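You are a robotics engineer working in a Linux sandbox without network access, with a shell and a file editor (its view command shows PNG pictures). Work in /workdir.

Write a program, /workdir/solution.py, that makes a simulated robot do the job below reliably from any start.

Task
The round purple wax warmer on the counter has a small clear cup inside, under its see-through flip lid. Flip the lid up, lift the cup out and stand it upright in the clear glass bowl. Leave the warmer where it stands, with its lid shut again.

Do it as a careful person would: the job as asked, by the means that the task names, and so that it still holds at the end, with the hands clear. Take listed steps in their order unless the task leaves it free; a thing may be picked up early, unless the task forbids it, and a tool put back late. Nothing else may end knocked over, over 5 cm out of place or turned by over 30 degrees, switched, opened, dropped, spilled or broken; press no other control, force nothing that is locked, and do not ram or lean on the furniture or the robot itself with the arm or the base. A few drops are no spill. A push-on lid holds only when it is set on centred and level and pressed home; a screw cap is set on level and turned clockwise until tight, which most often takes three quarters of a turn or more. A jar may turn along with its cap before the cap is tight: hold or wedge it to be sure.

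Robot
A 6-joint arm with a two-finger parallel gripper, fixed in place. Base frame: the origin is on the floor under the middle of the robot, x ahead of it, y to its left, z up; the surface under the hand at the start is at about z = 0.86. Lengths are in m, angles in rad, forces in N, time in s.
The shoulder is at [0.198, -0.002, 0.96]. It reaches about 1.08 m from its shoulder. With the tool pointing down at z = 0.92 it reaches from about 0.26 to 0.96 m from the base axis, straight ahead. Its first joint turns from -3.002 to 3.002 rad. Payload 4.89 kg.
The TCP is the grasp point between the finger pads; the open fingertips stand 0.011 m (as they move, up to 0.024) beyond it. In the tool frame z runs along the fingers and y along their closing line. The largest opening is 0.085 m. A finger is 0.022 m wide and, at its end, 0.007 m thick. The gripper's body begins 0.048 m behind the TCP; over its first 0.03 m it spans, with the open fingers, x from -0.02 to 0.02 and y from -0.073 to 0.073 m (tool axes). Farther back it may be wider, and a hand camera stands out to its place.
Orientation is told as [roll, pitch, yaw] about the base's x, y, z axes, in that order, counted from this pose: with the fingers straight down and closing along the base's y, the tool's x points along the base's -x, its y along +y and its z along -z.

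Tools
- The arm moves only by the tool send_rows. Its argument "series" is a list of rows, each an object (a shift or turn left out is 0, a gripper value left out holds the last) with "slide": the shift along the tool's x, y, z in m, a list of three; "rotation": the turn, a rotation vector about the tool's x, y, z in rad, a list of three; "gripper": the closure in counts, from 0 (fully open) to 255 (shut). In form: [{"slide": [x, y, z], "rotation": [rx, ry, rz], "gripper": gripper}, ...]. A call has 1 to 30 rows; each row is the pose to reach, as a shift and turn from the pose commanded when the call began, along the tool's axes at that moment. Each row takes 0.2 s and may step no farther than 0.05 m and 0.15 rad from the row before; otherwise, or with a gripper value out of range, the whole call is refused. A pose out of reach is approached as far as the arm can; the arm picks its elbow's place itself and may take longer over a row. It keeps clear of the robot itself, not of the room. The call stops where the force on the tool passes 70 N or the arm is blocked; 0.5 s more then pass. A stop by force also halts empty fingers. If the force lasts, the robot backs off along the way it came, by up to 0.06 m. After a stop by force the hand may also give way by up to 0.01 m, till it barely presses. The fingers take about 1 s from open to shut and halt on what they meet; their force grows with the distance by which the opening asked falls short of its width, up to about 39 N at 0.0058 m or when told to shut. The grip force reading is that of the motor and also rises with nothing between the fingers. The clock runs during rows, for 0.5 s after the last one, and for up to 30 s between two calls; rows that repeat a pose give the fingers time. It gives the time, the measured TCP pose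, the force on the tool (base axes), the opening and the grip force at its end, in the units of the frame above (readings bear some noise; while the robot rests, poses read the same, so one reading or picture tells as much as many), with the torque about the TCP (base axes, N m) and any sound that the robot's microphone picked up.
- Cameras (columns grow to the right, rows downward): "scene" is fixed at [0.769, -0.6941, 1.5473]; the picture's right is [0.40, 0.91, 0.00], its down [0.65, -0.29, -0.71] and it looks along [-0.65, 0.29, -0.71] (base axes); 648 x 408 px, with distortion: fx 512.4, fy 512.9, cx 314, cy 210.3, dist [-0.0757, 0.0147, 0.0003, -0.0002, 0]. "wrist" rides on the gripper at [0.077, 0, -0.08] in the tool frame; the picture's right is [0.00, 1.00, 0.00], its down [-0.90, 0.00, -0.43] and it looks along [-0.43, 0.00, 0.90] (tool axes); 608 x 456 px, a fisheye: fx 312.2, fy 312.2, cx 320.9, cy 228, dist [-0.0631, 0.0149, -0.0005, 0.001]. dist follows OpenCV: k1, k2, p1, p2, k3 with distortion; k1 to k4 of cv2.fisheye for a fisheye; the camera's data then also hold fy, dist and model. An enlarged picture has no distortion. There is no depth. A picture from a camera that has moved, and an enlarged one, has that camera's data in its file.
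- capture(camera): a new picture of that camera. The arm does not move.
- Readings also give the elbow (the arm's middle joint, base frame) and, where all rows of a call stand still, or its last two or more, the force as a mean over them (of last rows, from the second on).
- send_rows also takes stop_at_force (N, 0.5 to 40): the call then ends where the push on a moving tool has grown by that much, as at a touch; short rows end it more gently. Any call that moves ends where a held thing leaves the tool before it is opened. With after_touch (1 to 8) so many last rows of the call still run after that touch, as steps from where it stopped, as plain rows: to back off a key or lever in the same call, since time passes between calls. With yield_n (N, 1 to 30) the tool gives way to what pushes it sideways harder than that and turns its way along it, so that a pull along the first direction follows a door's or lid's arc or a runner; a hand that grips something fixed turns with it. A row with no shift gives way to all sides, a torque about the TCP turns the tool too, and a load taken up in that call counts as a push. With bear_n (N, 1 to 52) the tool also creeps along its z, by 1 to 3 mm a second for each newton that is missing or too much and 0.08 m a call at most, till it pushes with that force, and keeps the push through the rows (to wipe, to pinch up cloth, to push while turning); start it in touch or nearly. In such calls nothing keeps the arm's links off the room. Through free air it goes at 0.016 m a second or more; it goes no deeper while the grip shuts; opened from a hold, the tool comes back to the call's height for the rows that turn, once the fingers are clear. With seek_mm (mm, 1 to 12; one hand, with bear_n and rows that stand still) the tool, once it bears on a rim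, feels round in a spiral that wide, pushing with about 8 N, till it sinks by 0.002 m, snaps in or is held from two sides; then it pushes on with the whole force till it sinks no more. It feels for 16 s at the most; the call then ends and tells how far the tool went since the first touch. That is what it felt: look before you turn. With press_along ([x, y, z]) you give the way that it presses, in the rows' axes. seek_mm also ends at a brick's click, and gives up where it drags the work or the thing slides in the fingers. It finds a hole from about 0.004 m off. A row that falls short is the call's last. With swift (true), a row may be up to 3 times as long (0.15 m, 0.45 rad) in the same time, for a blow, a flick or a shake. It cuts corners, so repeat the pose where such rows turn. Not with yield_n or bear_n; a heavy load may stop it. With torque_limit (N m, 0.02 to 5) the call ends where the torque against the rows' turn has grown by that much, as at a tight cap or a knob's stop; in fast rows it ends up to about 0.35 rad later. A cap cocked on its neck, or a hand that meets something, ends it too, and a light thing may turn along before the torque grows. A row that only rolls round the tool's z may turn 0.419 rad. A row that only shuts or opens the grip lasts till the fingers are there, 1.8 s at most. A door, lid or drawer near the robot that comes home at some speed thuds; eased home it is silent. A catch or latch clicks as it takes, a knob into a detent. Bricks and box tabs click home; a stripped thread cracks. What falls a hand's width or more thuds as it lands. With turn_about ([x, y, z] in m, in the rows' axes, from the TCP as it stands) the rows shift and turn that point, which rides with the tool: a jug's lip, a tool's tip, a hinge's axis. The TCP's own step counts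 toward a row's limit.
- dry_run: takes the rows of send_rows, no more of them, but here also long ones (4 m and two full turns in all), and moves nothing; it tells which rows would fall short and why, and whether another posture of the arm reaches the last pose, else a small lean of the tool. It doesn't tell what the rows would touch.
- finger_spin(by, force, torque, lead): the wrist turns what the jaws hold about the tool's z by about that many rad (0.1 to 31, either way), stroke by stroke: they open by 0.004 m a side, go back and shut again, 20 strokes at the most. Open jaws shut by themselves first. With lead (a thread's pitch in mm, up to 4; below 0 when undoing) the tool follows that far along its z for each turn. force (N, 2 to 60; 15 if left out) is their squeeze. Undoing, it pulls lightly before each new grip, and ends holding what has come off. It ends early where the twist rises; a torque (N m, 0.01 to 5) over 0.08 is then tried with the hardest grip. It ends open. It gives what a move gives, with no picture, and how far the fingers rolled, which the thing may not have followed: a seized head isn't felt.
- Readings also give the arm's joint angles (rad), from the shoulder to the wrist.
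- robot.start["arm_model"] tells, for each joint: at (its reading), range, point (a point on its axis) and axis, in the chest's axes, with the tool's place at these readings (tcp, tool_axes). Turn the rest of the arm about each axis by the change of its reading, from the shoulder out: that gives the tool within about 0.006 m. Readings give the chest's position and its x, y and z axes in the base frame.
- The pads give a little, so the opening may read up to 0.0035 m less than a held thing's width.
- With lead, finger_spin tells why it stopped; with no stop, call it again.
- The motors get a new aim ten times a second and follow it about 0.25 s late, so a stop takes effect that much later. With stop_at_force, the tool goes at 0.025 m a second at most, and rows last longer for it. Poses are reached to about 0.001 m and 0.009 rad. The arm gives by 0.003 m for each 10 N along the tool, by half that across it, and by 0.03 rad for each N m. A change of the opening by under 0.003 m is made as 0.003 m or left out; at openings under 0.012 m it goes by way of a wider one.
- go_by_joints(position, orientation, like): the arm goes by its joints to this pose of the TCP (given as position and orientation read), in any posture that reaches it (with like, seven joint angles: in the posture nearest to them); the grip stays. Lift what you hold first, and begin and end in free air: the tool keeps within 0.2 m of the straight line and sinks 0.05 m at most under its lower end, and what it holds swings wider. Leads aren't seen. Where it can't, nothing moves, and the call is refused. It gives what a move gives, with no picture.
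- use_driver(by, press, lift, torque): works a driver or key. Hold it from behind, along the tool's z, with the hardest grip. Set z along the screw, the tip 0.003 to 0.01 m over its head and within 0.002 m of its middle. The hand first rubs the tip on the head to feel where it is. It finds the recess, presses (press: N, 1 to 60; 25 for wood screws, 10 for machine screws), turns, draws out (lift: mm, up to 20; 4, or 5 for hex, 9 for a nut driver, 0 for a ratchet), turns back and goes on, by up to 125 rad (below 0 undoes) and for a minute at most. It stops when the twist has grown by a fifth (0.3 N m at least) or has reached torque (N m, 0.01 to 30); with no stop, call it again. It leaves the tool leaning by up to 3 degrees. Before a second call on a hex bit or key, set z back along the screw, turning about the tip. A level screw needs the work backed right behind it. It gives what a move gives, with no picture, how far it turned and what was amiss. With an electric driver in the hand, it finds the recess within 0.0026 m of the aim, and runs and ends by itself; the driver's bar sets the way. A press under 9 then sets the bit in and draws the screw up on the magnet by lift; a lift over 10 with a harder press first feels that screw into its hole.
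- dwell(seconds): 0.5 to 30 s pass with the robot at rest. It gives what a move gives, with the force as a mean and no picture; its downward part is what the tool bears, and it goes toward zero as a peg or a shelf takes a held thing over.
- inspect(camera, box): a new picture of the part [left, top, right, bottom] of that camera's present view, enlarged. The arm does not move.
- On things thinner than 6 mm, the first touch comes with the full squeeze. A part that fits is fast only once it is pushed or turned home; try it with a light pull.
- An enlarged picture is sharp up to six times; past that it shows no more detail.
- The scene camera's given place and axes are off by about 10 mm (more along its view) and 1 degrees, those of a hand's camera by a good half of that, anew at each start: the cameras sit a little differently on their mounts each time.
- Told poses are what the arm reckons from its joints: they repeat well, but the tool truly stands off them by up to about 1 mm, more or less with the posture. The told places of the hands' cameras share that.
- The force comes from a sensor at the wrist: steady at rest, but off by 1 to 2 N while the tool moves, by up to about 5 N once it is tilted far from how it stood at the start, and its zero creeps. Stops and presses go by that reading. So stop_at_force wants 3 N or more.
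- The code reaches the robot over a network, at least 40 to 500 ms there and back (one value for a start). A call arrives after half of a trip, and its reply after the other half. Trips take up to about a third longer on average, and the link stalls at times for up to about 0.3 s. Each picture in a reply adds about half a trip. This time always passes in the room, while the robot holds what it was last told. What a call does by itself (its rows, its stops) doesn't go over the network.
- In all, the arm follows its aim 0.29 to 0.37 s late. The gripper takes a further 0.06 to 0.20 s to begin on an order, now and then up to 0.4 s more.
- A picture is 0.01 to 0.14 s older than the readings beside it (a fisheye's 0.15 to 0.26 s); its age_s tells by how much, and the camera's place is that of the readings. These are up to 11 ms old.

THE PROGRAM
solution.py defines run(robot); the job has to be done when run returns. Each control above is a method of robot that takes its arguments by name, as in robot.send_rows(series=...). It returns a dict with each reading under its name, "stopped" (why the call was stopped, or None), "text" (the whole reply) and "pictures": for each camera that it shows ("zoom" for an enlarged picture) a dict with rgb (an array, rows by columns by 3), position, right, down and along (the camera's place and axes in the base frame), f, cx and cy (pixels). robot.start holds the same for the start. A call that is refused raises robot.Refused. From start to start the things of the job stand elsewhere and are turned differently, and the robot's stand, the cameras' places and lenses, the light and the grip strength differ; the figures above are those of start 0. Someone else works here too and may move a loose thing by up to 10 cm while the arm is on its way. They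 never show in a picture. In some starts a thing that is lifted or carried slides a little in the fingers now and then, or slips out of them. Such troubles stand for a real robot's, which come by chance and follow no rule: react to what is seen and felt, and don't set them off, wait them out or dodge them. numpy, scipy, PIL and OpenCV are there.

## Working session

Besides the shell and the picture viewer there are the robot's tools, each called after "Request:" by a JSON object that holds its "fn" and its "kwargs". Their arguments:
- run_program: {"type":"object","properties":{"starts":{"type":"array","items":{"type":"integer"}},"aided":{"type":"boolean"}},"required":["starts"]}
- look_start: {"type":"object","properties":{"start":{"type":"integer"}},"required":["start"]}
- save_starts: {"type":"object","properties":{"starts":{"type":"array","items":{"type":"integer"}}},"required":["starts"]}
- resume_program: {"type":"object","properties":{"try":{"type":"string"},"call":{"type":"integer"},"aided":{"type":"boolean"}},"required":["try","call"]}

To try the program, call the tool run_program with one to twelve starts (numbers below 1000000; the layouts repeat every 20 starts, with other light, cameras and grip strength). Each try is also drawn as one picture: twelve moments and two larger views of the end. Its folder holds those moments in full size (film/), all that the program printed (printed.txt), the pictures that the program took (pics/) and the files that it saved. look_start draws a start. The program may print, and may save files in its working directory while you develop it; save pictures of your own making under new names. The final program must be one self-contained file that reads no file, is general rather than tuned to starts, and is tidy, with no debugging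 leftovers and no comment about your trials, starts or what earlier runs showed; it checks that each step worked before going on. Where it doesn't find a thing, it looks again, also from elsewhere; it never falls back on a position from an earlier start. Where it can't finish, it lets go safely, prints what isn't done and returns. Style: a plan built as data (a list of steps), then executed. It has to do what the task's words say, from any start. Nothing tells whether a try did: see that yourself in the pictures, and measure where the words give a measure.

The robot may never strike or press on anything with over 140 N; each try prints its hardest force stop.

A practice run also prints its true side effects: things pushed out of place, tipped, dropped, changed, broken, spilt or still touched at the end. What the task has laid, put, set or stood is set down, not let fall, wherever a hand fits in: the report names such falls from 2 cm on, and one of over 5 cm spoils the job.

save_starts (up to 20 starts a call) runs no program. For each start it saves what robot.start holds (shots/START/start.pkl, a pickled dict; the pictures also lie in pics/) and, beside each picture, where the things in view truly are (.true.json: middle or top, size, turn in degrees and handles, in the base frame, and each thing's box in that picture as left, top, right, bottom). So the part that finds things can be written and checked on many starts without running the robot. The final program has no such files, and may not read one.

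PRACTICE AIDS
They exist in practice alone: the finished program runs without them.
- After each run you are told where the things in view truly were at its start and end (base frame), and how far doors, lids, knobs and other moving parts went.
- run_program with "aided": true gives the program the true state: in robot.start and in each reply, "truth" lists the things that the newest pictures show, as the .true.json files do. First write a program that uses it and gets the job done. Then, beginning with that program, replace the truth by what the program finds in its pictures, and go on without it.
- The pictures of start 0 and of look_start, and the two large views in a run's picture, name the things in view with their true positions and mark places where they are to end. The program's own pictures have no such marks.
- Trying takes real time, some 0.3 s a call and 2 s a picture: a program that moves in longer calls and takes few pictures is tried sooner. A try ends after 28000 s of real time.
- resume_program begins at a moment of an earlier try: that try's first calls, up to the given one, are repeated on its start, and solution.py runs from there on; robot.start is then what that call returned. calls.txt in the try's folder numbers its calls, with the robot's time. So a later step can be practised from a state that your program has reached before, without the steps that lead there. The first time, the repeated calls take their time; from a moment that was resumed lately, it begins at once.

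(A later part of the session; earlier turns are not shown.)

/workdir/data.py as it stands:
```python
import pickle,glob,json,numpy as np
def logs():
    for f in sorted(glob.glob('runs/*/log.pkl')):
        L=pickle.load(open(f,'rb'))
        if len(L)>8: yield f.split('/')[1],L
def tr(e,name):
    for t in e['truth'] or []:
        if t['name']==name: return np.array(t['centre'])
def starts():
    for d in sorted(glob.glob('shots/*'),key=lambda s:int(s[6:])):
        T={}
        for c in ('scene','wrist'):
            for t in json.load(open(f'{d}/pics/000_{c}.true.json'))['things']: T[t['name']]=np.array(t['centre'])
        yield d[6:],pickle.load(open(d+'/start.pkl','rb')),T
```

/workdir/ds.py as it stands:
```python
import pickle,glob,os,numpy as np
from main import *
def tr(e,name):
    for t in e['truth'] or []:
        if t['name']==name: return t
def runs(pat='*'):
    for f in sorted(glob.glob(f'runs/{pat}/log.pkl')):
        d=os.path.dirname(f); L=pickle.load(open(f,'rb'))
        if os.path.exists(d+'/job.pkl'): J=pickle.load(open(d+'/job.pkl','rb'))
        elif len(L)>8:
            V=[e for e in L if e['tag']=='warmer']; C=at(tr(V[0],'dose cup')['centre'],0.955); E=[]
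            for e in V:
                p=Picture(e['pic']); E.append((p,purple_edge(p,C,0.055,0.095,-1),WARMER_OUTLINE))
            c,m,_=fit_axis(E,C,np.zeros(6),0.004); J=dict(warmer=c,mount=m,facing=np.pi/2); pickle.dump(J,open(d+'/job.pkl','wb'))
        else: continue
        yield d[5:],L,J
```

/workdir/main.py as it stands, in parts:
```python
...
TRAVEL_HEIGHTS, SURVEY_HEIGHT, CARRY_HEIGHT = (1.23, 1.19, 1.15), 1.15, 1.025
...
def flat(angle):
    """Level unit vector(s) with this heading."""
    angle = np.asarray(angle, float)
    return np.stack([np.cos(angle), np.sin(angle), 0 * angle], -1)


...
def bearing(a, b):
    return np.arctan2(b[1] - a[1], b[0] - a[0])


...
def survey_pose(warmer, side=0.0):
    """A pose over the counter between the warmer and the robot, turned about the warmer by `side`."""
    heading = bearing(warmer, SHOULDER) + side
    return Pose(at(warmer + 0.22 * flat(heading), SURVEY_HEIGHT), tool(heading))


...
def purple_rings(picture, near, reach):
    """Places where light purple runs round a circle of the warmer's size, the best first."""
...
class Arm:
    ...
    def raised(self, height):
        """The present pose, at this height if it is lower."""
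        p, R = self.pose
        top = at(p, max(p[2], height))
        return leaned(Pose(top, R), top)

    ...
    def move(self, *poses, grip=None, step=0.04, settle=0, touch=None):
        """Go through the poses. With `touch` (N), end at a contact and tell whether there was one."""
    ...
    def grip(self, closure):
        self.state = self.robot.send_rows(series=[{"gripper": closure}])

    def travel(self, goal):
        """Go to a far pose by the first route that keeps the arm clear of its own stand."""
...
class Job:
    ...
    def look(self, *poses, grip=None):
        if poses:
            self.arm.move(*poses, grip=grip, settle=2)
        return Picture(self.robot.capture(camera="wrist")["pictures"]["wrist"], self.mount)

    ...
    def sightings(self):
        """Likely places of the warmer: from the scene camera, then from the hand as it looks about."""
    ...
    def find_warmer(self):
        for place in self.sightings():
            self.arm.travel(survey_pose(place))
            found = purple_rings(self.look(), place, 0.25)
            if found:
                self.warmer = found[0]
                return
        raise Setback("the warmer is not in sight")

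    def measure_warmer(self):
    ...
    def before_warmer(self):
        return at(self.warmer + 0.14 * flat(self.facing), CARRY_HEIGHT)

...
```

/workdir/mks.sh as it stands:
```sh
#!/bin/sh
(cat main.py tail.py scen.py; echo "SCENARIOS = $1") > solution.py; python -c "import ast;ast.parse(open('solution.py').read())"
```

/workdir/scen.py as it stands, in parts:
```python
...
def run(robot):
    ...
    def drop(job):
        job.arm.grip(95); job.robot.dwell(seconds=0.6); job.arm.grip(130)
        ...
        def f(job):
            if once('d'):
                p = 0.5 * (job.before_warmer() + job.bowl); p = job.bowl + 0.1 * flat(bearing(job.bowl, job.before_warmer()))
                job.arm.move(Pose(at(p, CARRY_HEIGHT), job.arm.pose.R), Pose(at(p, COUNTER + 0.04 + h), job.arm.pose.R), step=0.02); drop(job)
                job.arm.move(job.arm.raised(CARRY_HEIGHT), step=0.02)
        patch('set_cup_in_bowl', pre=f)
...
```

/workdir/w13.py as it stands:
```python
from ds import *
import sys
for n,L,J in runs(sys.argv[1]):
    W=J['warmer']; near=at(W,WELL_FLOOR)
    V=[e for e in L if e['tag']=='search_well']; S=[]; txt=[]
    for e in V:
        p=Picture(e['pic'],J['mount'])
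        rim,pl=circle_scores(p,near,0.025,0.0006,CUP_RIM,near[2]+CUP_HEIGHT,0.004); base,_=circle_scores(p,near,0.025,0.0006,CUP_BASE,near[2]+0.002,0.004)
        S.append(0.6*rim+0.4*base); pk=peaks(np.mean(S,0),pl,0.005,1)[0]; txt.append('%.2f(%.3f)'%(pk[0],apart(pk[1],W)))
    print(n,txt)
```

Request:
{"fn": "run_program", "kwargs": {"starts": [1,2,3,4], "aided": true}}

```text
start 1: the program ran to its end; ended at 108 s after 63 calls; force stops 0; side effects: none; picture: runs/021_start1/film.png
truly, at the start (base frame, m): dose cup middle [0.37, -0.72, 0.934], turned 0.0 degrees; glass blending bowl middle [0.218, -0.488, 0.885], turned 58.0 degrees; wax warmer lid middle [0.37, -0.719, 0.973], turned to -0.0 degrees (shut 0.0, open 105.0); wax puck middle [0.369, -0.498, 0.871], turned -173.0 degrees; wax puck middle [0.353, -0.545, 0.871], turned -173.0 degrees; wax puck dish middle [0.375, -0.52, 0.867], turned -173.0 degrees; wax puck middle [0.404, -0.537, 0.871], turned -173.0 degrees; wax warmer dial middle [0.37, -0.619, 0.888], turned to 0.0 degrees (shut 0.0, open 140.0); wax warmer middle [0.37, -0.714, 0.912], turned -180.0 degrees; facial steamer switch middle [0.14, -0.661, 0.886], turned to -0.0 degrees (shut 0.0, open 44.0); tumbler middle [0.03, -0.49, 0.908], turned 180.0 degrees; facial steamer middle [0.135, -0.74, 0.977], turned -180.0 degrees; towel warmer door middle [0.709, -0.568, 1.019], turned to 0.0 degrees (shut 0.0, open 110.0); facial steamer plug middle [0.29, -0.911, 1.03], turned -180.0 degrees; wax warmer plug middle [0.36, -0.911, 1.03], turned -180.0 degrees; wax warmer cord middle [0.363, -0.872, 0.906]
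truly, at the end (base frame, m): dose cup middle [0.217, -0.488, 0.885], turned -1.0 degrees; glass blending bowl middle [0.218, -0.488, 0.885], turned 58.0 degrees; wax warmer lid middle [0.37, -0.719, 0.973], turned to -0.0 degrees (shut 0.0, open 105.0); wax warmer plug middle [0.36, -0.911, 1.03], turned -180.0 degrees; towel warmer plug middle [0.43, -0.911, 1.03], turned -180.0 degrees; facial steamer plug middle [0.29, -0.911, 1.03], turned -180.0 degrees; wax warmer middle [0.37, -0.714, 0.912], turned -180.0 degrees; wax warmer dial middle [0.37, -0.619, 0.888], turned to 0.0 degrees (shut 0.0, open 140.0); wax warmer cord middle [0.363, -0.872, 0.906]; wax puck middle [0.353, -0.545, 0.871], turned -173.0 degrees; towel warmer cord middle [0.481, -0.875, 0.894]; wax puck middle [0.404, -0.537, 0.871], turned -173.0 degrees; facial steamer middle [0.135, -0.74, 0.977], turned -180.0 degrees; facial steamer cord middle [0.231, -0.874, 0.887]; wax puck dish middle [0.375, -0.52, 0.867], turned -173.0 degrees; wax puck middle [0.369, -0.498, 0.871], turned -173.0 degrees
truly, parts that move: wax warmer lid turns from 0 (shut) to 105 (open) degrees: -0 at the start, -0 to 101.8 on the way, -0 at the end; wax warmer dial turns from 0 (shut) to 140 (open) degrees: 0 at the start, 0 to 0 on the way, 0 at the end; facial steamer switch turns from 0 (shut) to 44 (open) degrees: -0 at the start, -0 to -0 on the way, -0 at the end; towel warmer door turns from 0 (shut) to 110 (open) degrees: 0 at the start, 0 to 0 on the way, 0 at the end; top left counter drawer slides from 0 (shut) to 359 (open) mm: 0 at the start, 0 to 0 on the way, 0 at the end
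SCENARIO dropwell0.045
Setback while trying to lift the cup out: the cup is no longer in the fingers
Done: the cup stands in the bowl and the warmer's lid is shut.
openings [0.0475] mount z -0.0016 t 107.8 warmer [ 0.3679 -0.7194] facing 90

start 2: the program ran to its end; ended at 112 s after 63 calls; force stops 0; side effects: none; picture: runs/021_start2/film.png
truly, at the start (base frame, m): dose cup middle [0.47, -0.67, 0.934], turned 0.0 degrees; glass blending bowl middle [0.273, -0.411, 0.885], turned -150.0 degrees; wax warmer lid middle [0.47, -0.669, 0.973], turned to -0.0 degrees (shut 0.0, open 105.0); wax puck middle [0.469, -0.448, 0.871], turned -173.0 degrees; wax puck dish middle [0.475, -0.47, 0.867], turned -173.0 degrees; wax puck middle [0.504, -0.487, 0.871], turned -173.0 degrees; towel warmer door middle [0.809, -0.518, 1.019], turned to 0.0 degrees (shut 0.0, open 110.0); wax puck middle [0.453, -0.495, 0.871], turned -173.0 degrees
truly, at the end (base frame, m): dose cup middle [0.274, -0.411, 0.885], turned 0.0 degrees; glass blending bowl middle [0.273, -0.411, 0.885], turned -149.0 degrees; wax warmer lid middle [0.47, -0.668, 0.973], turned to -0.0 degrees (shut 0.0, open 105.0); wax warmer plug middle [0.46, -0.861, 1.03], turned -180.0 degrees; towel warmer plug middle [0.53, -0.861, 1.03], turned -180.0 degrees; facial steamer plug middle [0.39, -0.861, 1.03], turned -180.0 degrees; wax warmer middle [0.47, -0.664, 0.912], turned -180.0 degrees; wax warmer dial middle [0.47, -0.569, 0.888], turned to 0.0 degrees (shut 0.0, open 140.0); wax warmer cord middle [0.463, -0.822, 0.906]; bath oil jar middle [0.327, -0.931, 1.238], turned 174.0 degrees; wax puck middle [0.453, -0.495, 0.871], turned -173.0 degrees; towel warmer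 cord middle [0.581, -0.825, 0.894]; wax puck middle [0.504, -0.487, 0.871], turned -173.0 degrees; facial steamer middle [0.235, -0.69, 0.977], turned -180.0 degrees; facial steamer cord middle [0.331, -0.824, 0.887]; wax puck dish middle [0.475, -0.47, 0.867], turned -173.0 degrees
truly, parts that move: wax warmer lid turns from 0 (shut) to 105 (open) degrees: -0 at the start, -0 to 101.7 on the way, -0 at the end; towel warmer door turns from 0 (shut) to 110 (open) degrees: 0 at the start, 0 to 0 on the way, 0 at the end; wax warmer dial turns from 0 (shut) to 140 (open) degrees: 0 at the start, 0 to 0 on the way, 0 at the end; facial steamer switch turns from 0 (shut) to 44 (open) degrees: -0 at the start, -0 to -0 on the way, -0 at the end; top left counter drawer slides from 0 (shut) to 359 (open) mm: 0 at the start, 0 to 0 on the way, 0 at the end
SCENARIO dropwell0.045
Setback while trying to lift the cup out: the cup is no longer in the fingers
Done: the cup stands in the bowl and the warmer's lid is shut.
openings [0.0477] mount z 0.0013 t 111.8 warmer [ 0.4701 -0.6693] facing 90

start 3: the program ran to its end; ended at 109 s after 64 calls; force stops 0; side effects: none; picture: runs/021_start3/film.png
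truly, at the start (base frame, m): dose cup middle [0.47, -0.77, 0.934], turned 0.0 degrees; glass blending bowl middle [0.293, -0.519, 0.885], turned 157.0 degrees; wax warmer lid middle [0.47, -0.769, 0.973], turned to -0.0 degrees (shut 0.0, open 105.0); tumbler middle [0.13, -0.54, 0.908], turned 180.0 degrees; makeup sponge middle [0.01, -0.52, 0.882]; makeup sponge middle [-0.04, -0.52, 0.882]; brush drying rack middle [-0.01, -0.7, 0.932], turned 180.0 degrees; powder brush middle [-0.17, -0.53, 0.867], turned -90.0 degrees; foundation brush middle [-0.17, -0.49, 0.866], turned -90.0 degrees; facial steamer switch middle [0.24, -0.711, 0.886], turned to -0.0 degrees (shut 0.0, open 44.0); facial steamer middle [0.235, -0.79, 0.977], turned -180.0 degrees; hair dryer middle [-0.258, -0.7, 0.978], turned 180.0 degrees; hair dryer stand middle [-0.27, -0.7, 0.897], turned 180.0 degrees
truly, at the end (base frame, m): dose cup middle [0.294, -0.518, 0.885], turned 0.0 degrees; glass blending bowl middle [0.293, -0.519, 0.885], turned 157.0 degrees; wax warmer lid middle [0.47, -0.769, 0.973], turned to -0.0 degrees (shut 0.0, open 105.0); wax warmer plug middle [0.46, -0.961, 1.03], turned -180.0 degrees; wax warmer middle [0.47, -0.764, 0.912], turned -180.0 degrees; facial steamer plug middle [0.39, -0.961, 1.03], turned -180.0 degrees; towel warmer plug middle [0.53, -0.961, 1.03], turned -180.0 degrees; wax warmer dial middle [0.47, -0.669, 0.888], turned to 0.0 degrees (shut 0.0, open 140.0); wax warmer cord middle [0.463, -0.922, 0.906]; wax puck middle [0.453, -0.595, 0.871], turned -173.0 degrees; wax puck middle [0.504, -0.587, 0.871], turned -173.0 degrees; bath oil jar middle [0.327, -1.031, 1.238], turned 174.0 degrees; wax puck dish middle [0.475, -0.57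, 0.867], turned -173.0 degrees; facial steamer middle [0.235, -0.79, 0.977], turned -180.0 degrees; wax puck middle [0.469, -0.548, 0.871], turned -173.0 degrees; facial steamer switch middle [0.24, -0.711, 0.886], turned to -0.0 degrees (shut 0.0, open 44.0)
truly, parts that move: wax warmer lid turns from 0 (shut) to 105 (open) degrees: -0 at the start, -0 to 101.6 on the way, -0 at the end; facial steamer switch turns from 0 (shut) to 44 (open) degrees: -0 at the start, -0 to -0 on the way, -0 at the end; wax warmer dial turns from 0 (shut) to 140 (open) degrees: 0 at the start, 0 to 0 on the way, 0 at the end; towel warmer door turns from 0 (shut) to 110 (open) degrees: 0 at the start, 0 to 0 on the way, 0 at the end; top left counter drawer slides from 0 (shut) to 359 (open) mm: 0 at the start, 0 to 0 on the way, 0 at the end
SCENARIO dropwell0.045
Setback while trying to lift the cup out: the cup is no longer in the fingers
Done: the cup stands in the bowl and the warmer's lid is shut.
openings [0.0476] mount z 0.0066 t 109.4 warmer [ 0.47   -0.7699] facing 90

start 4: the program ran to its end; ended at 118 s after 53 calls; force stops 0; side effects: none; picture: runs/021_start4/film.png
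truly, at the start (base frame, m): dose cup middle [0.42, -0.72, 0.934], turned 0.0 degrees; glass blending bowl middle [0.228, -0.496, 0.885], turned 150.0 degrees; wax warmer lid middle [0.42, -0.719, 0.973], turned to -0.0 degrees (shut 0.0, open 105.0); tumbler middle [0.08, -0.49, 0.908], turned 180.0 degrees; facial steamer switch middle [0.19, -0.661, 0.886], turned to -0.0 degrees (shut 0.0, open 44.0); facial steamer middle [0.185, -0.74, 0.977], turned -180.0 degrees; wax puck middle [0.403, -0.545, 0.871], turned -173.0 degrees; wax puck middle [0.419, -0.498, 0.871], turned -173.0 degrees; wax warmer dial middle [0.42, -0.619, 0.888], turned to 0.0 degrees (shut 0.0, open 140.0); wax puck dish middle [0.425, -0.52, 0.867], turned -173.0 degrees; wax puck middle [0.454, -0.537, 0.871], turned -173.0 degrees; makeup sponge middle [-0.04, -0.47, 0.882]; wax warmer middle [0.42, -0.714, 0.912], turned -180.0 degrees; brush drying rack middle [-0.06, -0.65, 0.932], turned 180.0 degrees; makeup sponge middle [-0.09, -0.47, 0.882]; facial steamer plug middle [0.34, -0.911, 1.03], turned -180.0 degrees
truly, at the end (base frame, m): dose cup middle [0.229, -0.495, 0.885], turned 11.0 degrees; glass blending bowl middle [0.228, -0.496, 0.885], turned 150.0 degrees; wax warmer lid middle [0.42, -0.719, 0.973], turned to -0.0 degrees (shut 0.0, open 105.0); wax warmer plug middle [0.41, -0.911, 1.03], turned -180.0 degrees; towel warmer plug middle [0.48, -0.911, 1.03], turned -180.0 degrees; facial steamer plug middle [0.34, -0.911, 1.03], turned -180.0 degrees; wax warmer middle [0.42, -0.714, 0.912], turned -180.0 degrees; wax warmer dial middle [0.42, -0.619, 0.888], turned to 0.0 degrees (shut 0.0, open 140.0); wax warmer cord middle [0.413, -0.872, 0.906]; wax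 puck middle [0.403, -0.545, 0.871], turned -173.0 degrees; towel warmer cord middle [0.531, -0.875, 0.894]; wax puck middle [0.454, -0.537, 0.871], turned -173.0 degrees; facial steamer middle [0.185, -0.74, 0.977], turned -180.0 degrees; wax puck dish middle [0.425, -0.52, 0.867], turned -173.0 degrees; facial steamer cord middle [0.281, -0.874, 0.887]; wax puck middle [0.419, -0.498, 0.871], turned -173.0 degrees
truly, parts that move: wax warmer lid turns from 0 (shut) to 105 (open) degrees: -0 at the start, -0 to 102.7 on the way, -0 at the end; facial steamer switch turns from 0 (shut) to 44 (open) degrees: -0 at the start, -0 to -0 on the way, -0 at the end; wax warmer dial turns from 0 (shut) to 140 (open) degrees: 0 at the start, 0 to 0 on the way, 0 at the end; towel warmer door turns from 0 (shut) to 110 (open) degrees: 0 at the start, 0 to 0 on the way, 0 at the end; top left counter drawer slides from 0 (shut) to 359 (open) mm: 0 at the start, 0 to 0 on the way, 0 at the end
SCENARIO dropwell0.02
Done: the cup stands in the bowl and the warmer's lid is shut.
openings [0.0472] mount z 0.0056 t 117.0 warmer [ 0.4204 -0.7214] facing 90
```

```bash
cd /workdir && sed -i "s/e\['tag'\]=='search_well'/e['tag']=='w\/search_well'/" w13.py && python w13.py '020*'; ./mks.sh "['dropcounter0.01','dropbowl','nobowl','dropcounter0.12']"; python - <<'E'
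from data import starts
for n,s,T in starts():
    key = int(round(abs(s['position'][0]) * 1e4 + abs(s['position'][1]) * 1e4)); print(n,key%4,end='; ')
E
```

```text
020_start101 ['0.17(0.027)', '0.13(0.026)', '0.11(0.031)', '0.09(0.026)']
020_start109 ['0.21(0.031)', '0.12(0.028)', '0.09(0.025)', '0.09(0.025)']
020_start23 ['0.16(0.012)', '0.13(0.028)', '0.13(0.027)', '0.08(0.028)']
0 2; 1 0; 2 2; 3 3; 4 1; 5 3; 6 0; 7 3; 8 3; 9 0; 10 1; 11 0; 12 2; 13 2; 14 3; 15 2; 16 1; 17 1; 18 1; 19 2; 20 0; 21 1; 22 2; 23 1; 24 3; 25 2; 26 3; 27 2; 28 0; 29 0; 30 3; 31 1; 32 0; 33 3; 34 3; 35 1; 36 2; 37 2; 38 2; 39 1; 
```

Request:
{"fn": "run_program", "kwargs": {"starts": [1,9,4,10,2,3,5], "aided": true}}

```text
start 1: the program ran to its end; ended at 96 s after 54 calls; force stops 0; side effects: none; picture: runs/022_start1/film.png
truly, at the start (base frame, m): dose cup middle [0.37, -0.72, 0.934], turned 0.0 degrees; glass blending bowl middle [0.218, -0.488, 0.885], turned 58.0 degrees; wax warmer lid middle [0.37, -0.719, 0.973], turned to -0.0 degrees (shut 0.0, open 105.0); wax puck middle [0.369, -0.498, 0.871], turned -173.0 degrees; wax puck middle [0.353, -0.545, 0.871], turned -173.0 degrees; wax puck dish middle [0.375, -0.52, 0.867], turned -173.0 degrees; wax puck middle [0.404, -0.537, 0.871], turned -173.0 degrees; wax warmer dial middle [0.37, -0.619, 0.888], turned to 0.0 degrees (shut 0.0, open 140.0); wax warmer middle [0.37, -0.714, 0.912], turned -180.0 degrees; facial steamer switch middle [0.14, -0.661, 0.886], turned to -0.0 degrees (shut 0.0, open 44.0); tumbler middle [0.03, -0.49, 0.908], turned 180.0 degrees; facial steamer middle [0.135, -0.74, 0.977], turned -180.0 degrees; towel warmer door middle [0.709, -0.568, 1.019], turned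 to 0.0 degrees (shut 0.0, open 110.0); facial steamer plug middle [0.29, -0.911, 1.03], turned -180.0 degrees; wax warmer plug middle [0.36, -0.911, 1.03], turned -180.0 degrees; wax warmer cord middle [0.363, -0.872, 0.906]
truly, at the end (base frame, m): dose cup middle [0.216, -0.49, 0.885], turned -5.0 degrees; glass blending bowl middle [0.218, -0.488, 0.885], turned 58.0 degrees; wax warmer lid middle [0.37, -0.719, 0.973], turned to -0.0 degrees (shut 0.0, open 105.0); wax warmer plug middle [0.36, -0.911, 1.03], turned -180.0 degrees; towel warmer plug middle [0.43, -0.911, 1.03], turned -180.0 degrees; facial steamer plug middle [0.29, -0.911, 1.03], turned -180.0 degrees; wax warmer middle [0.37, -0.714, 0.912], turned -180.0 degrees; wax warmer dial middle [0.37, -0.619, 0.888], turned to 0.0 degrees (shut 0.0, open 140.0); wax warmer cord middle [0.363, -0.872, 0.906]; towel warmer cord middle [0.481, -0.875, 0.894]; wax puck middle [0.353, -0.545, 0.871], turned -173.0 degrees; wax puck middle [0.405, -0.536, 0.871], turned -173.0 degrees; facial steamer middle [0.135, -0.74, 0.977], turned -180.0 degrees; facial steamer cord middle [0.231, -0.874, 0.887]; wax puck dish middle [0.375, -0.52, 0.867], turned -173.0 degrees; wax puck middle [0.37, -0.498, 0.871], turned -173.0 degrees
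truly, parts that move: wax warmer lid turns from 0 (shut) to 105 (open) degrees: -0 at the start, -0 to 101.5 on the way, -0 at the end; wax warmer dial turns from 0 (shut) to 140 (open) degrees: 0 at the start, 0 to 0 on the way, 0 at the end; facial steamer switch turns from 0 (shut) to 44 (open) degrees: -0 at the start, -0 to -0 on the way, -0 at the end; towel warmer door turns from 0 (shut) to 110 (open) degrees: 0 at the start, 0 to 0 on the way, 0 at the end; top left counter drawer slides from 0 (shut) to 359 (open) mm: 0 at the start, 0 to 0 on the way, 0 at the end
SCENARIO dropcounter0.01
Done: the cup stands in the bowl and the warmer's lid is shut.
openings [0.0475] mount z -0.0017 t 95.6 warmer [ 0.3679 -0.7194] facing 90

start 9: the program ran to its end; ended at 112 s after 57 calls; force stops 0; side effects: none; picture: runs/022_start9/film.png
truly, at the start (base frame, m): dose cup middle [0.42, -0.72, 0.934], turned 0.0 degrees; glass blending bowl middle [0.204, -0.578, 0.885], turned -107.0 degrees; wax warmer lid middle [0.42, -0.719, 0.973], turned to -0.0 degrees (shut 0.0, open 105.0); hair dryer middle [-0.308, -0.65, 0.978], turned 180.0 degrees; nail polish bottle middle [-0.154, -0.976, 1.218], turned -179.0 degrees; nail polish bottle middle [-0.301, -0.961, 1.218], turned -175.0 degrees; nail polish cap middle [-0.154, -0.976, 1.253], turned -179.0 degrees; hair dryer cord middle [-0.293, -0.835, 0.874]; brush drying rack middle [-0.06, -0.65, 0.932], turned 180.0 degrees; hair dryer stand middle [-0.32, -0.65, 0.897], turned 180.0 degrees; nail polish bottle middle [-0.001, -0.972, 1.218], turned 179.0 degrees; nail polish cap middle [-0.001, -0.972, 1.253], turned 179.0 degrees; hair dryer plug middle [-0.52, -0.911, 1.03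], turned -180.0 degrees; powder brush middle [-0.22, -0.48, 0.867], turned -90.0 degrees; makeup sponge middle [-0.09, -0.47, 0.882]; foundation brush middle [-0.22, -0.44, 0.866], turned -90.0 degrees
truly, at the end (base frame, m): dose cup middle [0.202, -0.578, 0.885], turned -2.0 degrees; glass blending bowl middle [0.204, -0.578, 0.885], turned -107.0 degrees; wax warmer lid middle [0.42, -0.719, 0.973], turned to -0.0 degrees (shut 0.0, open 105.0); wax warmer plug middle [0.41, -0.911, 1.03], turned -180.0 degrees; towel warmer plug middle [0.48, -0.911, 1.03], turned -180.0 degrees; facial steamer plug middle [0.34, -0.911, 1.03], turned -180.0 degrees; wax warmer middle [0.42, -0.714, 0.912], turned -180.0 degrees; bath oil jar middle [0.455, -0.955, 1.238], turned 177.0 degrees; wax warmer dial middle [0.42, -0.619, 0.888], turned to 0.0 degrees (shut 0.0, open 140.0); wax warmer cord middle [0.413, -0.872, 0.906]; bath oil jar middle [0.277, -0.981, 1.238], turned 174.0 degrees; bath oil jar lid middle [0.277, -0.981, 1.273], turned 174.0 degrees; wax puck middle [0.403, -0.545, 0.871], turned -173.0 degrees; wax puck middle [0.454, -0.537, 0.871], turned -173.0 degrees; towel warmer cord middle [0.531, -0.875, 0.894]; facial steamer middle [0.185, -0.74, 0.977], turned -180.0 degrees
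truly, parts that move: wax warmer lid turns from 0 (shut) to 105 (open) degrees: -0 at the start, -0 to 102.2 on the way, -0 at the end; wax warmer dial turns from 0 (shut) to 140 (open) degrees: 0 at the start, 0 to 0 on the way, 0 at the end; facial steamer switch turns from 0 (shut) to 44 (open) degrees: -0 at the start, -0 to -0 on the way, -0 at the end; towel warmer door turns from 0 (shut) to 110 (open) degrees: 0 at the start, 0 to 0 on the way, 0 at the end
SCENARIO dropcounter0.01
Done: the cup stands in the bowl and the warmer's lid is shut.
openings [0.0477] mount z -0.009 t 111.7 warmer [ 0.4186 -0.7213] facing 90

start 4: the program ran to its end; ended at 115 s after 51 calls; force stops 0; side effects: dose cup was dropped, not set down; dose cup was let fall 7 cm into its place; picture: runs/022_start4/film.png
truly, at the start (base frame, m): dose cup middle [0.42, -0.72, 0.934], turned 0.0 degrees; glass blending bowl middle [0.228, -0.496, 0.885], turned 150.0 degrees; wax warmer lid middle [0.42, -0.719, 0.973], turned to -0.0 degrees (shut 0.0, open 105.0); tumbler middle [0.08, -0.49, 0.908], turned 180.0 degrees; facial steamer switch middle [0.19, -0.661, 0.886], turned to -0.0 degrees (shut 0.0, open 44.0); facial steamer middle [0.185, -0.74, 0.977], turned -180.0 degrees; wax puck middle [0.403, -0.545, 0.871], turned -173.0 degrees; wax puck middle [0.419, -0.498, 0.871], turned -173.0 degrees; wax warmer dial middle [0.42, -0.619, 0.888], turned to 0.0 degrees (shut 0.0, open 140.0); wax puck dish middle [0.425, -0.52, 0.867], turned -173.0 degrees; wax puck middle [0.454, -0.537, 0.871], turned -173.0 degrees; makeup sponge middle [-0.04, -0.47, 0.882]; wax warmer middle [0.42, -0.714, 0.912], turned -180.0 degrees; brush drying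 rack middle [-0.06, -0.65, 0.932], turned 180.0 degrees; makeup sponge middle [-0.09, -0.47, 0.882]; facial steamer plug middle [0.34, -0.911, 1.03], turned -180.0 degrees
truly, at the end (base frame, m): dose cup middle [0.23, -0.495, 0.885], turned -1.0 degrees; glass blending bowl middle [0.228, -0.496, 0.885], turned 150.0 degrees; wax warmer lid middle [0.42, -0.719, 0.973], turned to -0.0 degrees (shut 0.0, open 105.0); wax warmer plug middle [0.41, -0.911, 1.03], turned -180.0 degrees; towel warmer plug middle [0.48, -0.911, 1.03], turned -180.0 degrees; facial steamer plug middle [0.34, -0.911, 1.03], turned -180.0 degrees; wax warmer middle [0.42, -0.714, 0.912], turned -180.0 degrees; wax warmer dial middle [0.42, -0.619, 0.888], turned to 0.0 degrees (shut 0.0, open 140.0); wax warmer cord middle [0.413, -0.872, 0.906]; wax puck middle [0.403, -0.545, 0.871], turned -173.0 degrees; towel warmer cord middle [0.531, -0.875, 0.894]; wax puck middle [0.454, -0.537, 0.871], turned -173.0 degrees; facial steamer middle [0.185, -0.74, 0.977], turned -180.0 degrees; wax puck dish middle [0.425, -0.52, 0.867], turned -173.0 degrees; facial steamer cord middle [0.281, -0.874, 0.887]; wax puck middle [0.419, -0.498, 0.871], turned -173.0 degrees
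truly, parts that move: wax warmer lid turns from 0 (shut) to 105 (open) degrees: -0 at the start, -0 to 102.6 on the way, -0 at the end; facial steamer switch turns from 0 (shut) to 44 (open) degrees: -0 at the start, -0 to -0 on the way, -0 at the end; wax warmer dial turns from 0 (shut) to 140 (open) degrees: 0 at the start, 0 to 0 on the way, 0 at the end; towel warmer door turns from 0 (shut) to 110 (open) degrees: 0 at the start, 0 to 0 on the way, 0 at the end; top left counter drawer slides from 0 (shut) to 359 (open) mm: 0 at the start, 0 to 0 on the way, 0 at the end
SCENARIO dropbowl
Setback while trying to stand the cup in the bowl: the cup is no longer in the fingers
Done: the cup stands in the bowl and the warmer's lid is shut.
openings [0.0475] mount z 0.0057 t 113.8 warmer [ 0.4204 -0.7213] facing 90

start 10: the program ran to its end; ended at 97 s after 60 calls; force stops 0; side effects: dose cup was dropped, not set down; dose cup was let fall 7 cm into its place; picture: runs/022_start10/film.png
truly, at the start (base frame, m): dose cup middle [0.37, -0.67, 0.934], turned 0.0 degrees; glass blending bowl middle [0.147, -0.484, 0.885], turned 81.0 degrees; wax warmer lid middle [0.37, -0.669, 0.973], turned to -0.0 degrees (shut 0.0, open 105.0); nail polish bottle middle [-0.204, -0.926, 1.218], turned -179.0 degrees; hair dryer middle [-0.358, -0.6, 0.978], turned 180.0 degrees; hair dryer switch middle [-0.37, -0.573, 0.974], turned to -0.0 degrees (shut 0.0, open 44.0); hair dryer cord middle [-0.343, -0.785, 0.874]; nail polish bottle middle [-0.051, -0.922, 1.218], turned 179.0 degrees; brush drying rack middle [-0.11, -0.6, 0.932], turned 180.0 degrees; nail polish cap middle [-0.051, -0.922, 1.253], turned 179.0 degrees; hair dryer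 stand middle [-0.37, -0.6, 0.897], turned 180.0 degrees; nail polish bottle middle [0.075, -0.925, 1.218], turned 179.0 degrees; hair dryer plug middle [-0.57, -0.861, 1.03], turned -180.0 degrees; nail polish cap middle [0.075, -0.925, 1.253], turned 179.0 degrees; powder brush middle [-0.27, -0.43, 0.867], turned -90.0 degrees; facial steamer middle [0.135, -0.69, 0.977], turned -180.0 degrees
truly, at the end (base frame, m): dose cup middle [0.135, -0.496, 0.885], turned 13.0 degrees; glass blending bowl middle [0.147, -0.484, 0.885], turned 81.0 degrees; wax warmer lid middle [0.37, -0.669, 0.973], turned to -0.0 degrees (shut 0.0, open 105.0); wax warmer plug middle [0.36, -0.861, 1.03], turned -180.0 degrees; towel warmer plug middle [0.43, -0.861, 1.03], turned -180.0 degrees; facial steamer plug middle [0.29, -0.861, 1.03], turned -180.0 degrees; bath oil jar middle [0.405, -0.905, 1.238], turned 177.0 degrees; wax warmer middle [0.37, -0.664, 0.912], turned -180.0 degrees; bath oil jar lid middle [0.405, -0.905, 1.273], turned 177.0 degrees; wax warmer dial middle [0.37, -0.569, 0.888], turned to 0.0 degrees (shut 0.0, open 140.0); wax warmer cord middle [0.363, -0.822, 0.906]; towel warmer cord middle [0.481, -0.825, 0.894]; wax puck middle [0.353, -0.495, 0.871], turned -173.0 degrees; wax puck middle [0.404, -0.487, 0.871], turned -173.0 degrees; facial steamer cord middle [0.231, -0.824, 0.887]; facial steamer middle [0.135, -0.69, 0.977], turned -180.0 degrees
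truly, parts that move: wax warmer lid turns from 0 (shut) to 105 (open) degrees: -0 at the start, -0 to 101.7 on the way, -0 at the end; hair dryer switch turns from 0 (shut) to 44 (open) degrees: -0 at the start, -0 to -0 on the way, -0 at the end; wax warmer dial turns from 0 (shut) to 140 (open) degrees: 0 at the start, 0 to 0 on the way, 0 at the end; facial steamer switch turns from 0 (shut) to 44 (open) degrees: -0 at the start, -0 to -0 on the way, -0 at the end; top left counter drawer slides from 0 (shut) to 359 (open) mm: 0 at the start, 0 to 0 on the way, 0 at the end
SCENARIO dropbowl
Setback while trying to stand the cup in the bowl: the cup is no longer in the fingers
Done: the cup stands in the bowl and the warmer's lid is shut.
openings [0.0469] mount z -0.0035 t 96.7 warmer [ 0.3706 -0.6695] facing 91

start 2: the program ran to its end; ended at 135 s after 77 calls; force stops 0; side effects: none; picture: runs/022_start2/film.png
truly, at the start (base frame, m): dose cup middle [0.47, -0.67, 0.934], turned 0.0 degrees; glass blending bowl middle [0.273, -0.411, 0.885], turned -150.0 degrees; wax warmer lid middle [0.47, -0.669, 0.973], turned to -0.0 degrees (shut 0.0, open 105.0); wax puck middle [0.469, -0.448, 0.871], turned -173.0 degrees; wax puck dish middle [0.475, -0.47, 0.867], turned -173.0 degrees; wax puck middle [0.504, -0.487, 0.871], turned -173.0 degrees; towel warmer door middle [0.809, -0.518, 1.019], turned to 0.0 degrees (shut 0.0, open 110.0); wax puck middle [0.453, -0.495, 0.871], turned -173.0 degrees
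truly, at the end (base frame, m): dose cup middle [0.47, -0.67, 0.934], turned 0.0 degrees; glass blending bowl middle [0.273, -0.411, 0.885], turned -150.0 degrees; wax warmer lid middle [0.47, -0.669, 0.973], turned to -0.0 degrees (shut 0.0, open 105.0); wax warmer plug middle [0.46, -0.861, 1.03], turned -180.0 degrees; towel warmer plug middle [0.53, -0.861, 1.03], turned -180.0 degrees; facial steamer plug middle [0.39, -0.861, 1.03], turned -180.0 degrees; wax warmer middle [0.47, -0.664, 0.912], turned -180.0 degrees; wax warmer dial middle [0.47, -0.569, 0.888], turned to 0.0 degrees (shut 0.0, open 140.0); wax warmer cord middle [0.463, -0.822, 0.906]; bath oil jar middle [0.327, -0.931, 1.238], turned 174.0 degrees; towel warmer cord middle [0.581, -0.825, 0.894]; wax puck middle [0.453, -0.495, 0.871], turned -173.0 degrees; wax puck middle [0.504, -0.487, 0.871], turned -173.0 degrees; facial steamer cord middle [0.331, -0.824, 0.887]; facial steamer middle [0.235, -0.69, 0.977], turned -180.0 degrees; wax puck dish middle [0.475, -0.47, 0.867], turned -173.0 degrees
truly, parts that move: wax warmer lid turns from 0 (shut) to 105 (open) degrees: -0 at the start, -0 to 101.7 on the way, -0 at the end; towel warmer door turns from 0 (shut) to 110 (open) degrees: 0 at the start, 0 to 0 on the way, 0 at the end; wax warmer dial turns from 0 (shut) to 140 (open) degrees: 0 at the start, 0 to 0 on the way, 0 at the end; facial steamer switch turns from 0 (shut) to 44 (open) degrees: -0 at the start, -0 to -0 on the way, -0 at the end
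SCENARIO nobowl
Setback while trying to stand the cup in the bowl: the glass bowl is not in sight
Setback while trying to stand the cup in the bowl: the glass bowl is not in sight
Setback while trying to stand the cup in the bowl: the glass bowl is not in sight
Setback while trying to stand the cup in the bowl: the glass bowl is not in sight
Not done: the cup does not stand in the bowl.
openings [0.0477] mount z 0.0013 t 135.3 warmer [ 0.4701 -0.6693] facing 90

start 3: the program ran to its end; ended at 185 s after 124 calls; force stops 0; side effects: dose cup tipped; dose cup was dropped, not set down; dose cup was let fall 10 cm into its place; picture: runs/022_start3/film.png
truly, at the start (base frame, m): dose cup middle [0.47, -0.77, 0.934], turned 0.0 degrees; glass blending bowl middle [0.293, -0.519, 0.885], turned 157.0 degrees; wax warmer lid middle [0.47, -0.769, 0.973], turned to -0.0 degrees (shut 0.0, open 105.0); tumbler middle [0.13, -0.54, 0.908], turned 180.0 degrees; makeup sponge middle [0.01, -0.52, 0.882]; makeup sponge middle [-0.04, -0.52, 0.882]; brush drying rack middle [-0.01, -0.7, 0.932], turned 180.0 degrees; powder brush middle [-0.17, -0.53, 0.867], turned -90.0 degrees; foundation brush middle [-0.17, -0.49, 0.866], turned -90.0 degrees; facial steamer switch middle [0.24, -0.711, 0.886], turned to -0.0 degrees (shut 0.0, open 44.0); facial steamer middle [0.235, -0.79, 0.977], turned -180.0 degrees; hair dryer middle [-0.258, -0.7, 0.978], turned 180.0 degrees; hair dryer stand middle [-0.27, -0.7, 0.897], turned 180.0 degrees
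truly, at the end (base frame, m): dose cup middle [0.356, -0.556, 0.88], turned 40.0 degrees; glass blending bowl middle [0.293, -0.519, 0.885], turned 157.0 degrees; wax warmer lid middle [0.47, -0.769, 0.973], turned to -0.0 degrees (shut 0.0, open 105.0); wax warmer plug middle [0.46, -0.961, 1.03], turned -180.0 degrees; wax warmer middle [0.47, -0.764, 0.912], turned -180.0 degrees; facial steamer plug middle [0.39, -0.961, 1.03], turned -180.0 degrees; towel warmer plug middle [0.53, -0.961, 1.03], turned -180.0 degrees; wax warmer dial middle [0.47, -0.669, 0.888], turned to 0.0 degrees (shut 0.0, open 140.0); wax warmer cord middle [0.463, -0.922, 0.906]; wax puck middle [0.453, -0.595, 0.871], turned -173.0 degrees; wax puck middle [0.504, -0.587, 0.871], turned -173.0 degrees; bath oil jar middle [0.327, -1.031, 1.238], turned 174.0 degrees; wax puck dish middle [0.475, -0.57, 0.867], turned -173.0 degrees; facial steamer middle [0.235, -0.79, 0.977], turned -180.0 degrees; wax puck middle [0.469, -0.548, 0.871], turned -173.0 degrees; facial steamer switch middle [0.24, -0.711, 0.886], turned to -0.0 degrees (shut 0.0, open 44.0)
truly, parts that move: wax warmer lid turns from 0 (shut) to 105 (open) degrees: -0 at the start, -0 to 101.8 on the way, -0 at the end; facial steamer switch turns from 0 (shut) to 44 (open) degrees: -0 at the start, -0 to -0 on the way, -0 at the end; wax warmer dial turns from 0 (shut) to 140 (open) degrees: 0 at the start, 0 to 0 on the way, 0 at the end; towel warmer door turns from 0 (shut) to 110 (open) degrees: 0 at the start, 0 to 0 on the way, 0 at the end; top left counter drawer slides from 0 (shut) to 359 (open) mm: 0 at the start, 0 to 0 on the way, 0 at the end
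SCENARIO dropcounter0.12
  33 w heard: thud
Setback while trying to stand the cup in the bowl: the cup is no longer in the fingers
Setback while trying to find the cup: no upright cup is in sight
Setback while trying to find the cup: no upright cup is in sight
Setback while trying to find the cup: no upright cup is in sight
Setback while trying to find the cup: no upright cup is in sight
Not done: the cup does not stand in the bowl.
openings [] mount z 0.0066 t 184.9 warmer [ 0.47 -0.77] facing 90

start 5: the program ran to its end; ended at 197 s after 130 calls; force stops 0; side effects: dose cup tipped; dose cup was dropped, not set down; dose cup was let fall 11 cm into its place; picture: runs/022_start5/film.png
truly, at the start (base frame, m): dose cup middle [0.47, -0.72, 0.934], turned 0.0 degrees; glass blending bowl middle [0.31, -0.486, 0.885], turned 62.0 degrees; wax warmer lid middle [0.47, -0.719, 0.973], turned to -0.0 degrees (shut 0.0, open 105.0); wax puck middle [0.469, -0.498, 0.871], turned -173.0 degrees; wax puck middle [0.453, -0.545, 0.871], turned -173.0 degrees; tumbler middle [0.13, -0.49, 0.908], turned 180.0 degrees; wax puck dish middle [0.475, -0.52, 0.867], turned -173.0 degrees; wax puck middle [0.504, -0.537, 0.871], turned -173.0 degrees; wax warmer dial middle [0.47, -0.619, 0.888], turned to 0.0 degrees (shut 0.0, open 140.0); facial steamer switch middle [0.24, -0.661, 0.886], turned to -0.0 degrees (shut 0.0, open 44.0); facial steamer middle [0.235, -0.74, 0.977], turned -180.0 degrees; wax warmer middle [0.47, -0.714, 0.912], turned -180.0 degrees; makeup sponge middle [0.01, -0.47, 0.882]
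truly, at the end (base frame, m): dose cup middle [0.394, -0.585, 0.88], turned -1.0 degrees; glass blending bowl middle [0.31, -0.486, 0.885], turned 62.0 degrees; wax warmer lid middle [0.47, -0.719, 0.973], turned to -0.0 degrees (shut 0.0, open 105.0); wax warmer plug middle [0.46, -0.911, 1.03], turned -180.0 degrees; towel warmer plug middle [0.53, -0.911, 1.03], turned -180.0 degrees; facial steamer plug middle [0.39, -0.911, 1.03], turned -180.0 degrees; wax warmer middle [0.47, -0.714, 0.912], turned -180.0 degrees; wax warmer dial middle [0.47, -0.619, 0.888], turned to 0.0 degrees (shut 0.0, open 140.0); wax warmer cord middle [0.463, -0.872, 0.906]; wax puck middle [0.453, -0.545, 0.871], turned -173.0 degrees; wax puck middle [0.504, -0.537, 0.871], turned -173.0 degrees; facial steamer middle [0.235, -0.74, 0.977], turned -180.0 degrees; towel warmer cord middle [0.581, -0.875, 0.894]; wax puck dish middle [0.475, -0.52, 0.867], turned -173.0 degrees; facial steamer cord middle [0.331, -0.874, 0.887]; wax puck middle [0.469, -0.498, 0.871], turned -173.0 degrees
truly, parts that move: wax warmer lid turns from 0 (shut) to 105 (open) degrees: -0 at the start, -0 to 101.8 on the way, -0 at the end; wax warmer dial turns from 0 (shut) to 140 (open) degrees: 0 at the start, 0 to 0 on the way, 0 at the end; facial steamer switch turns from 0 (shut) to 44 (open) degrees: -0 at the start, -0 to -0 on the way, -0 at the end; towel warmer door turns from 0 (shut) to 110 (open) degrees: 0 at the start, 0 to 0 on the way, 0 at the end; top left counter drawer slides from 0 (shut) to 359 (open) mm: 0 at the start, 0 to 0 on the way, 0 at the end
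SCENARIO dropcounter0.12
  33 w heard: thud
Setback while trying to stand the cup in the bowl: the cup is no longer in the fingers
Setback while trying to find the cup: no upright cup is in sight
Setback while trying to find the cup: no upright cup is in sight
Setback while trying to find the cup: no upright cup is in sight
Setback while trying to find the cup: no upright cup is in sight
Not done: the cup does not stand in the bowl.
openings [] mount z -0.0087 t 196.5 warmer [ 0.4679 -0.7203] facing 90
```

```bash
cd /workdir && python - <<'E'
s=open('scen.py').read()
s=s.replace("""step=0.02); drop(job)
                job.arm.move(job.arm.raised(CARRY_HEIGHT), step=0.02)""","""step=0.02); job.arm.grip(95)
                job.arm.move(job.arm.raised(CARRY_HEIGHT), step=0.02); job.arm.grip(130)""")
s=s.replace("p = job.bowl + 0.1 * flat(bearing(job.bowl, job.before_warmer()))","p = job.bowl + 0.095 * flat(bearing(job.bowl, job.before_warmer()) - 0.25)")
open('scen.py','w').write(s)
s=open('main.py').read()
s=s.replace('''        for place in self.sightings():
            self.arm.travel(survey_pose(place))
            found = purple_rings(self.look(), place, 0.25)
            if found:
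                self.warmer = found[0]
                return
''','''        for place in self.sightings():
            with suppress(Setback):
                self.arm.travel(survey_pose(place))
                found = purple_rings(self.look(), place, 0.25)
                if found:
                    self.warmer = found[0]
                    return
''')
open('main.py','w').write(s)
E
./mks.sh "'dropcounter0.006'"
```

```text
(no output)
```

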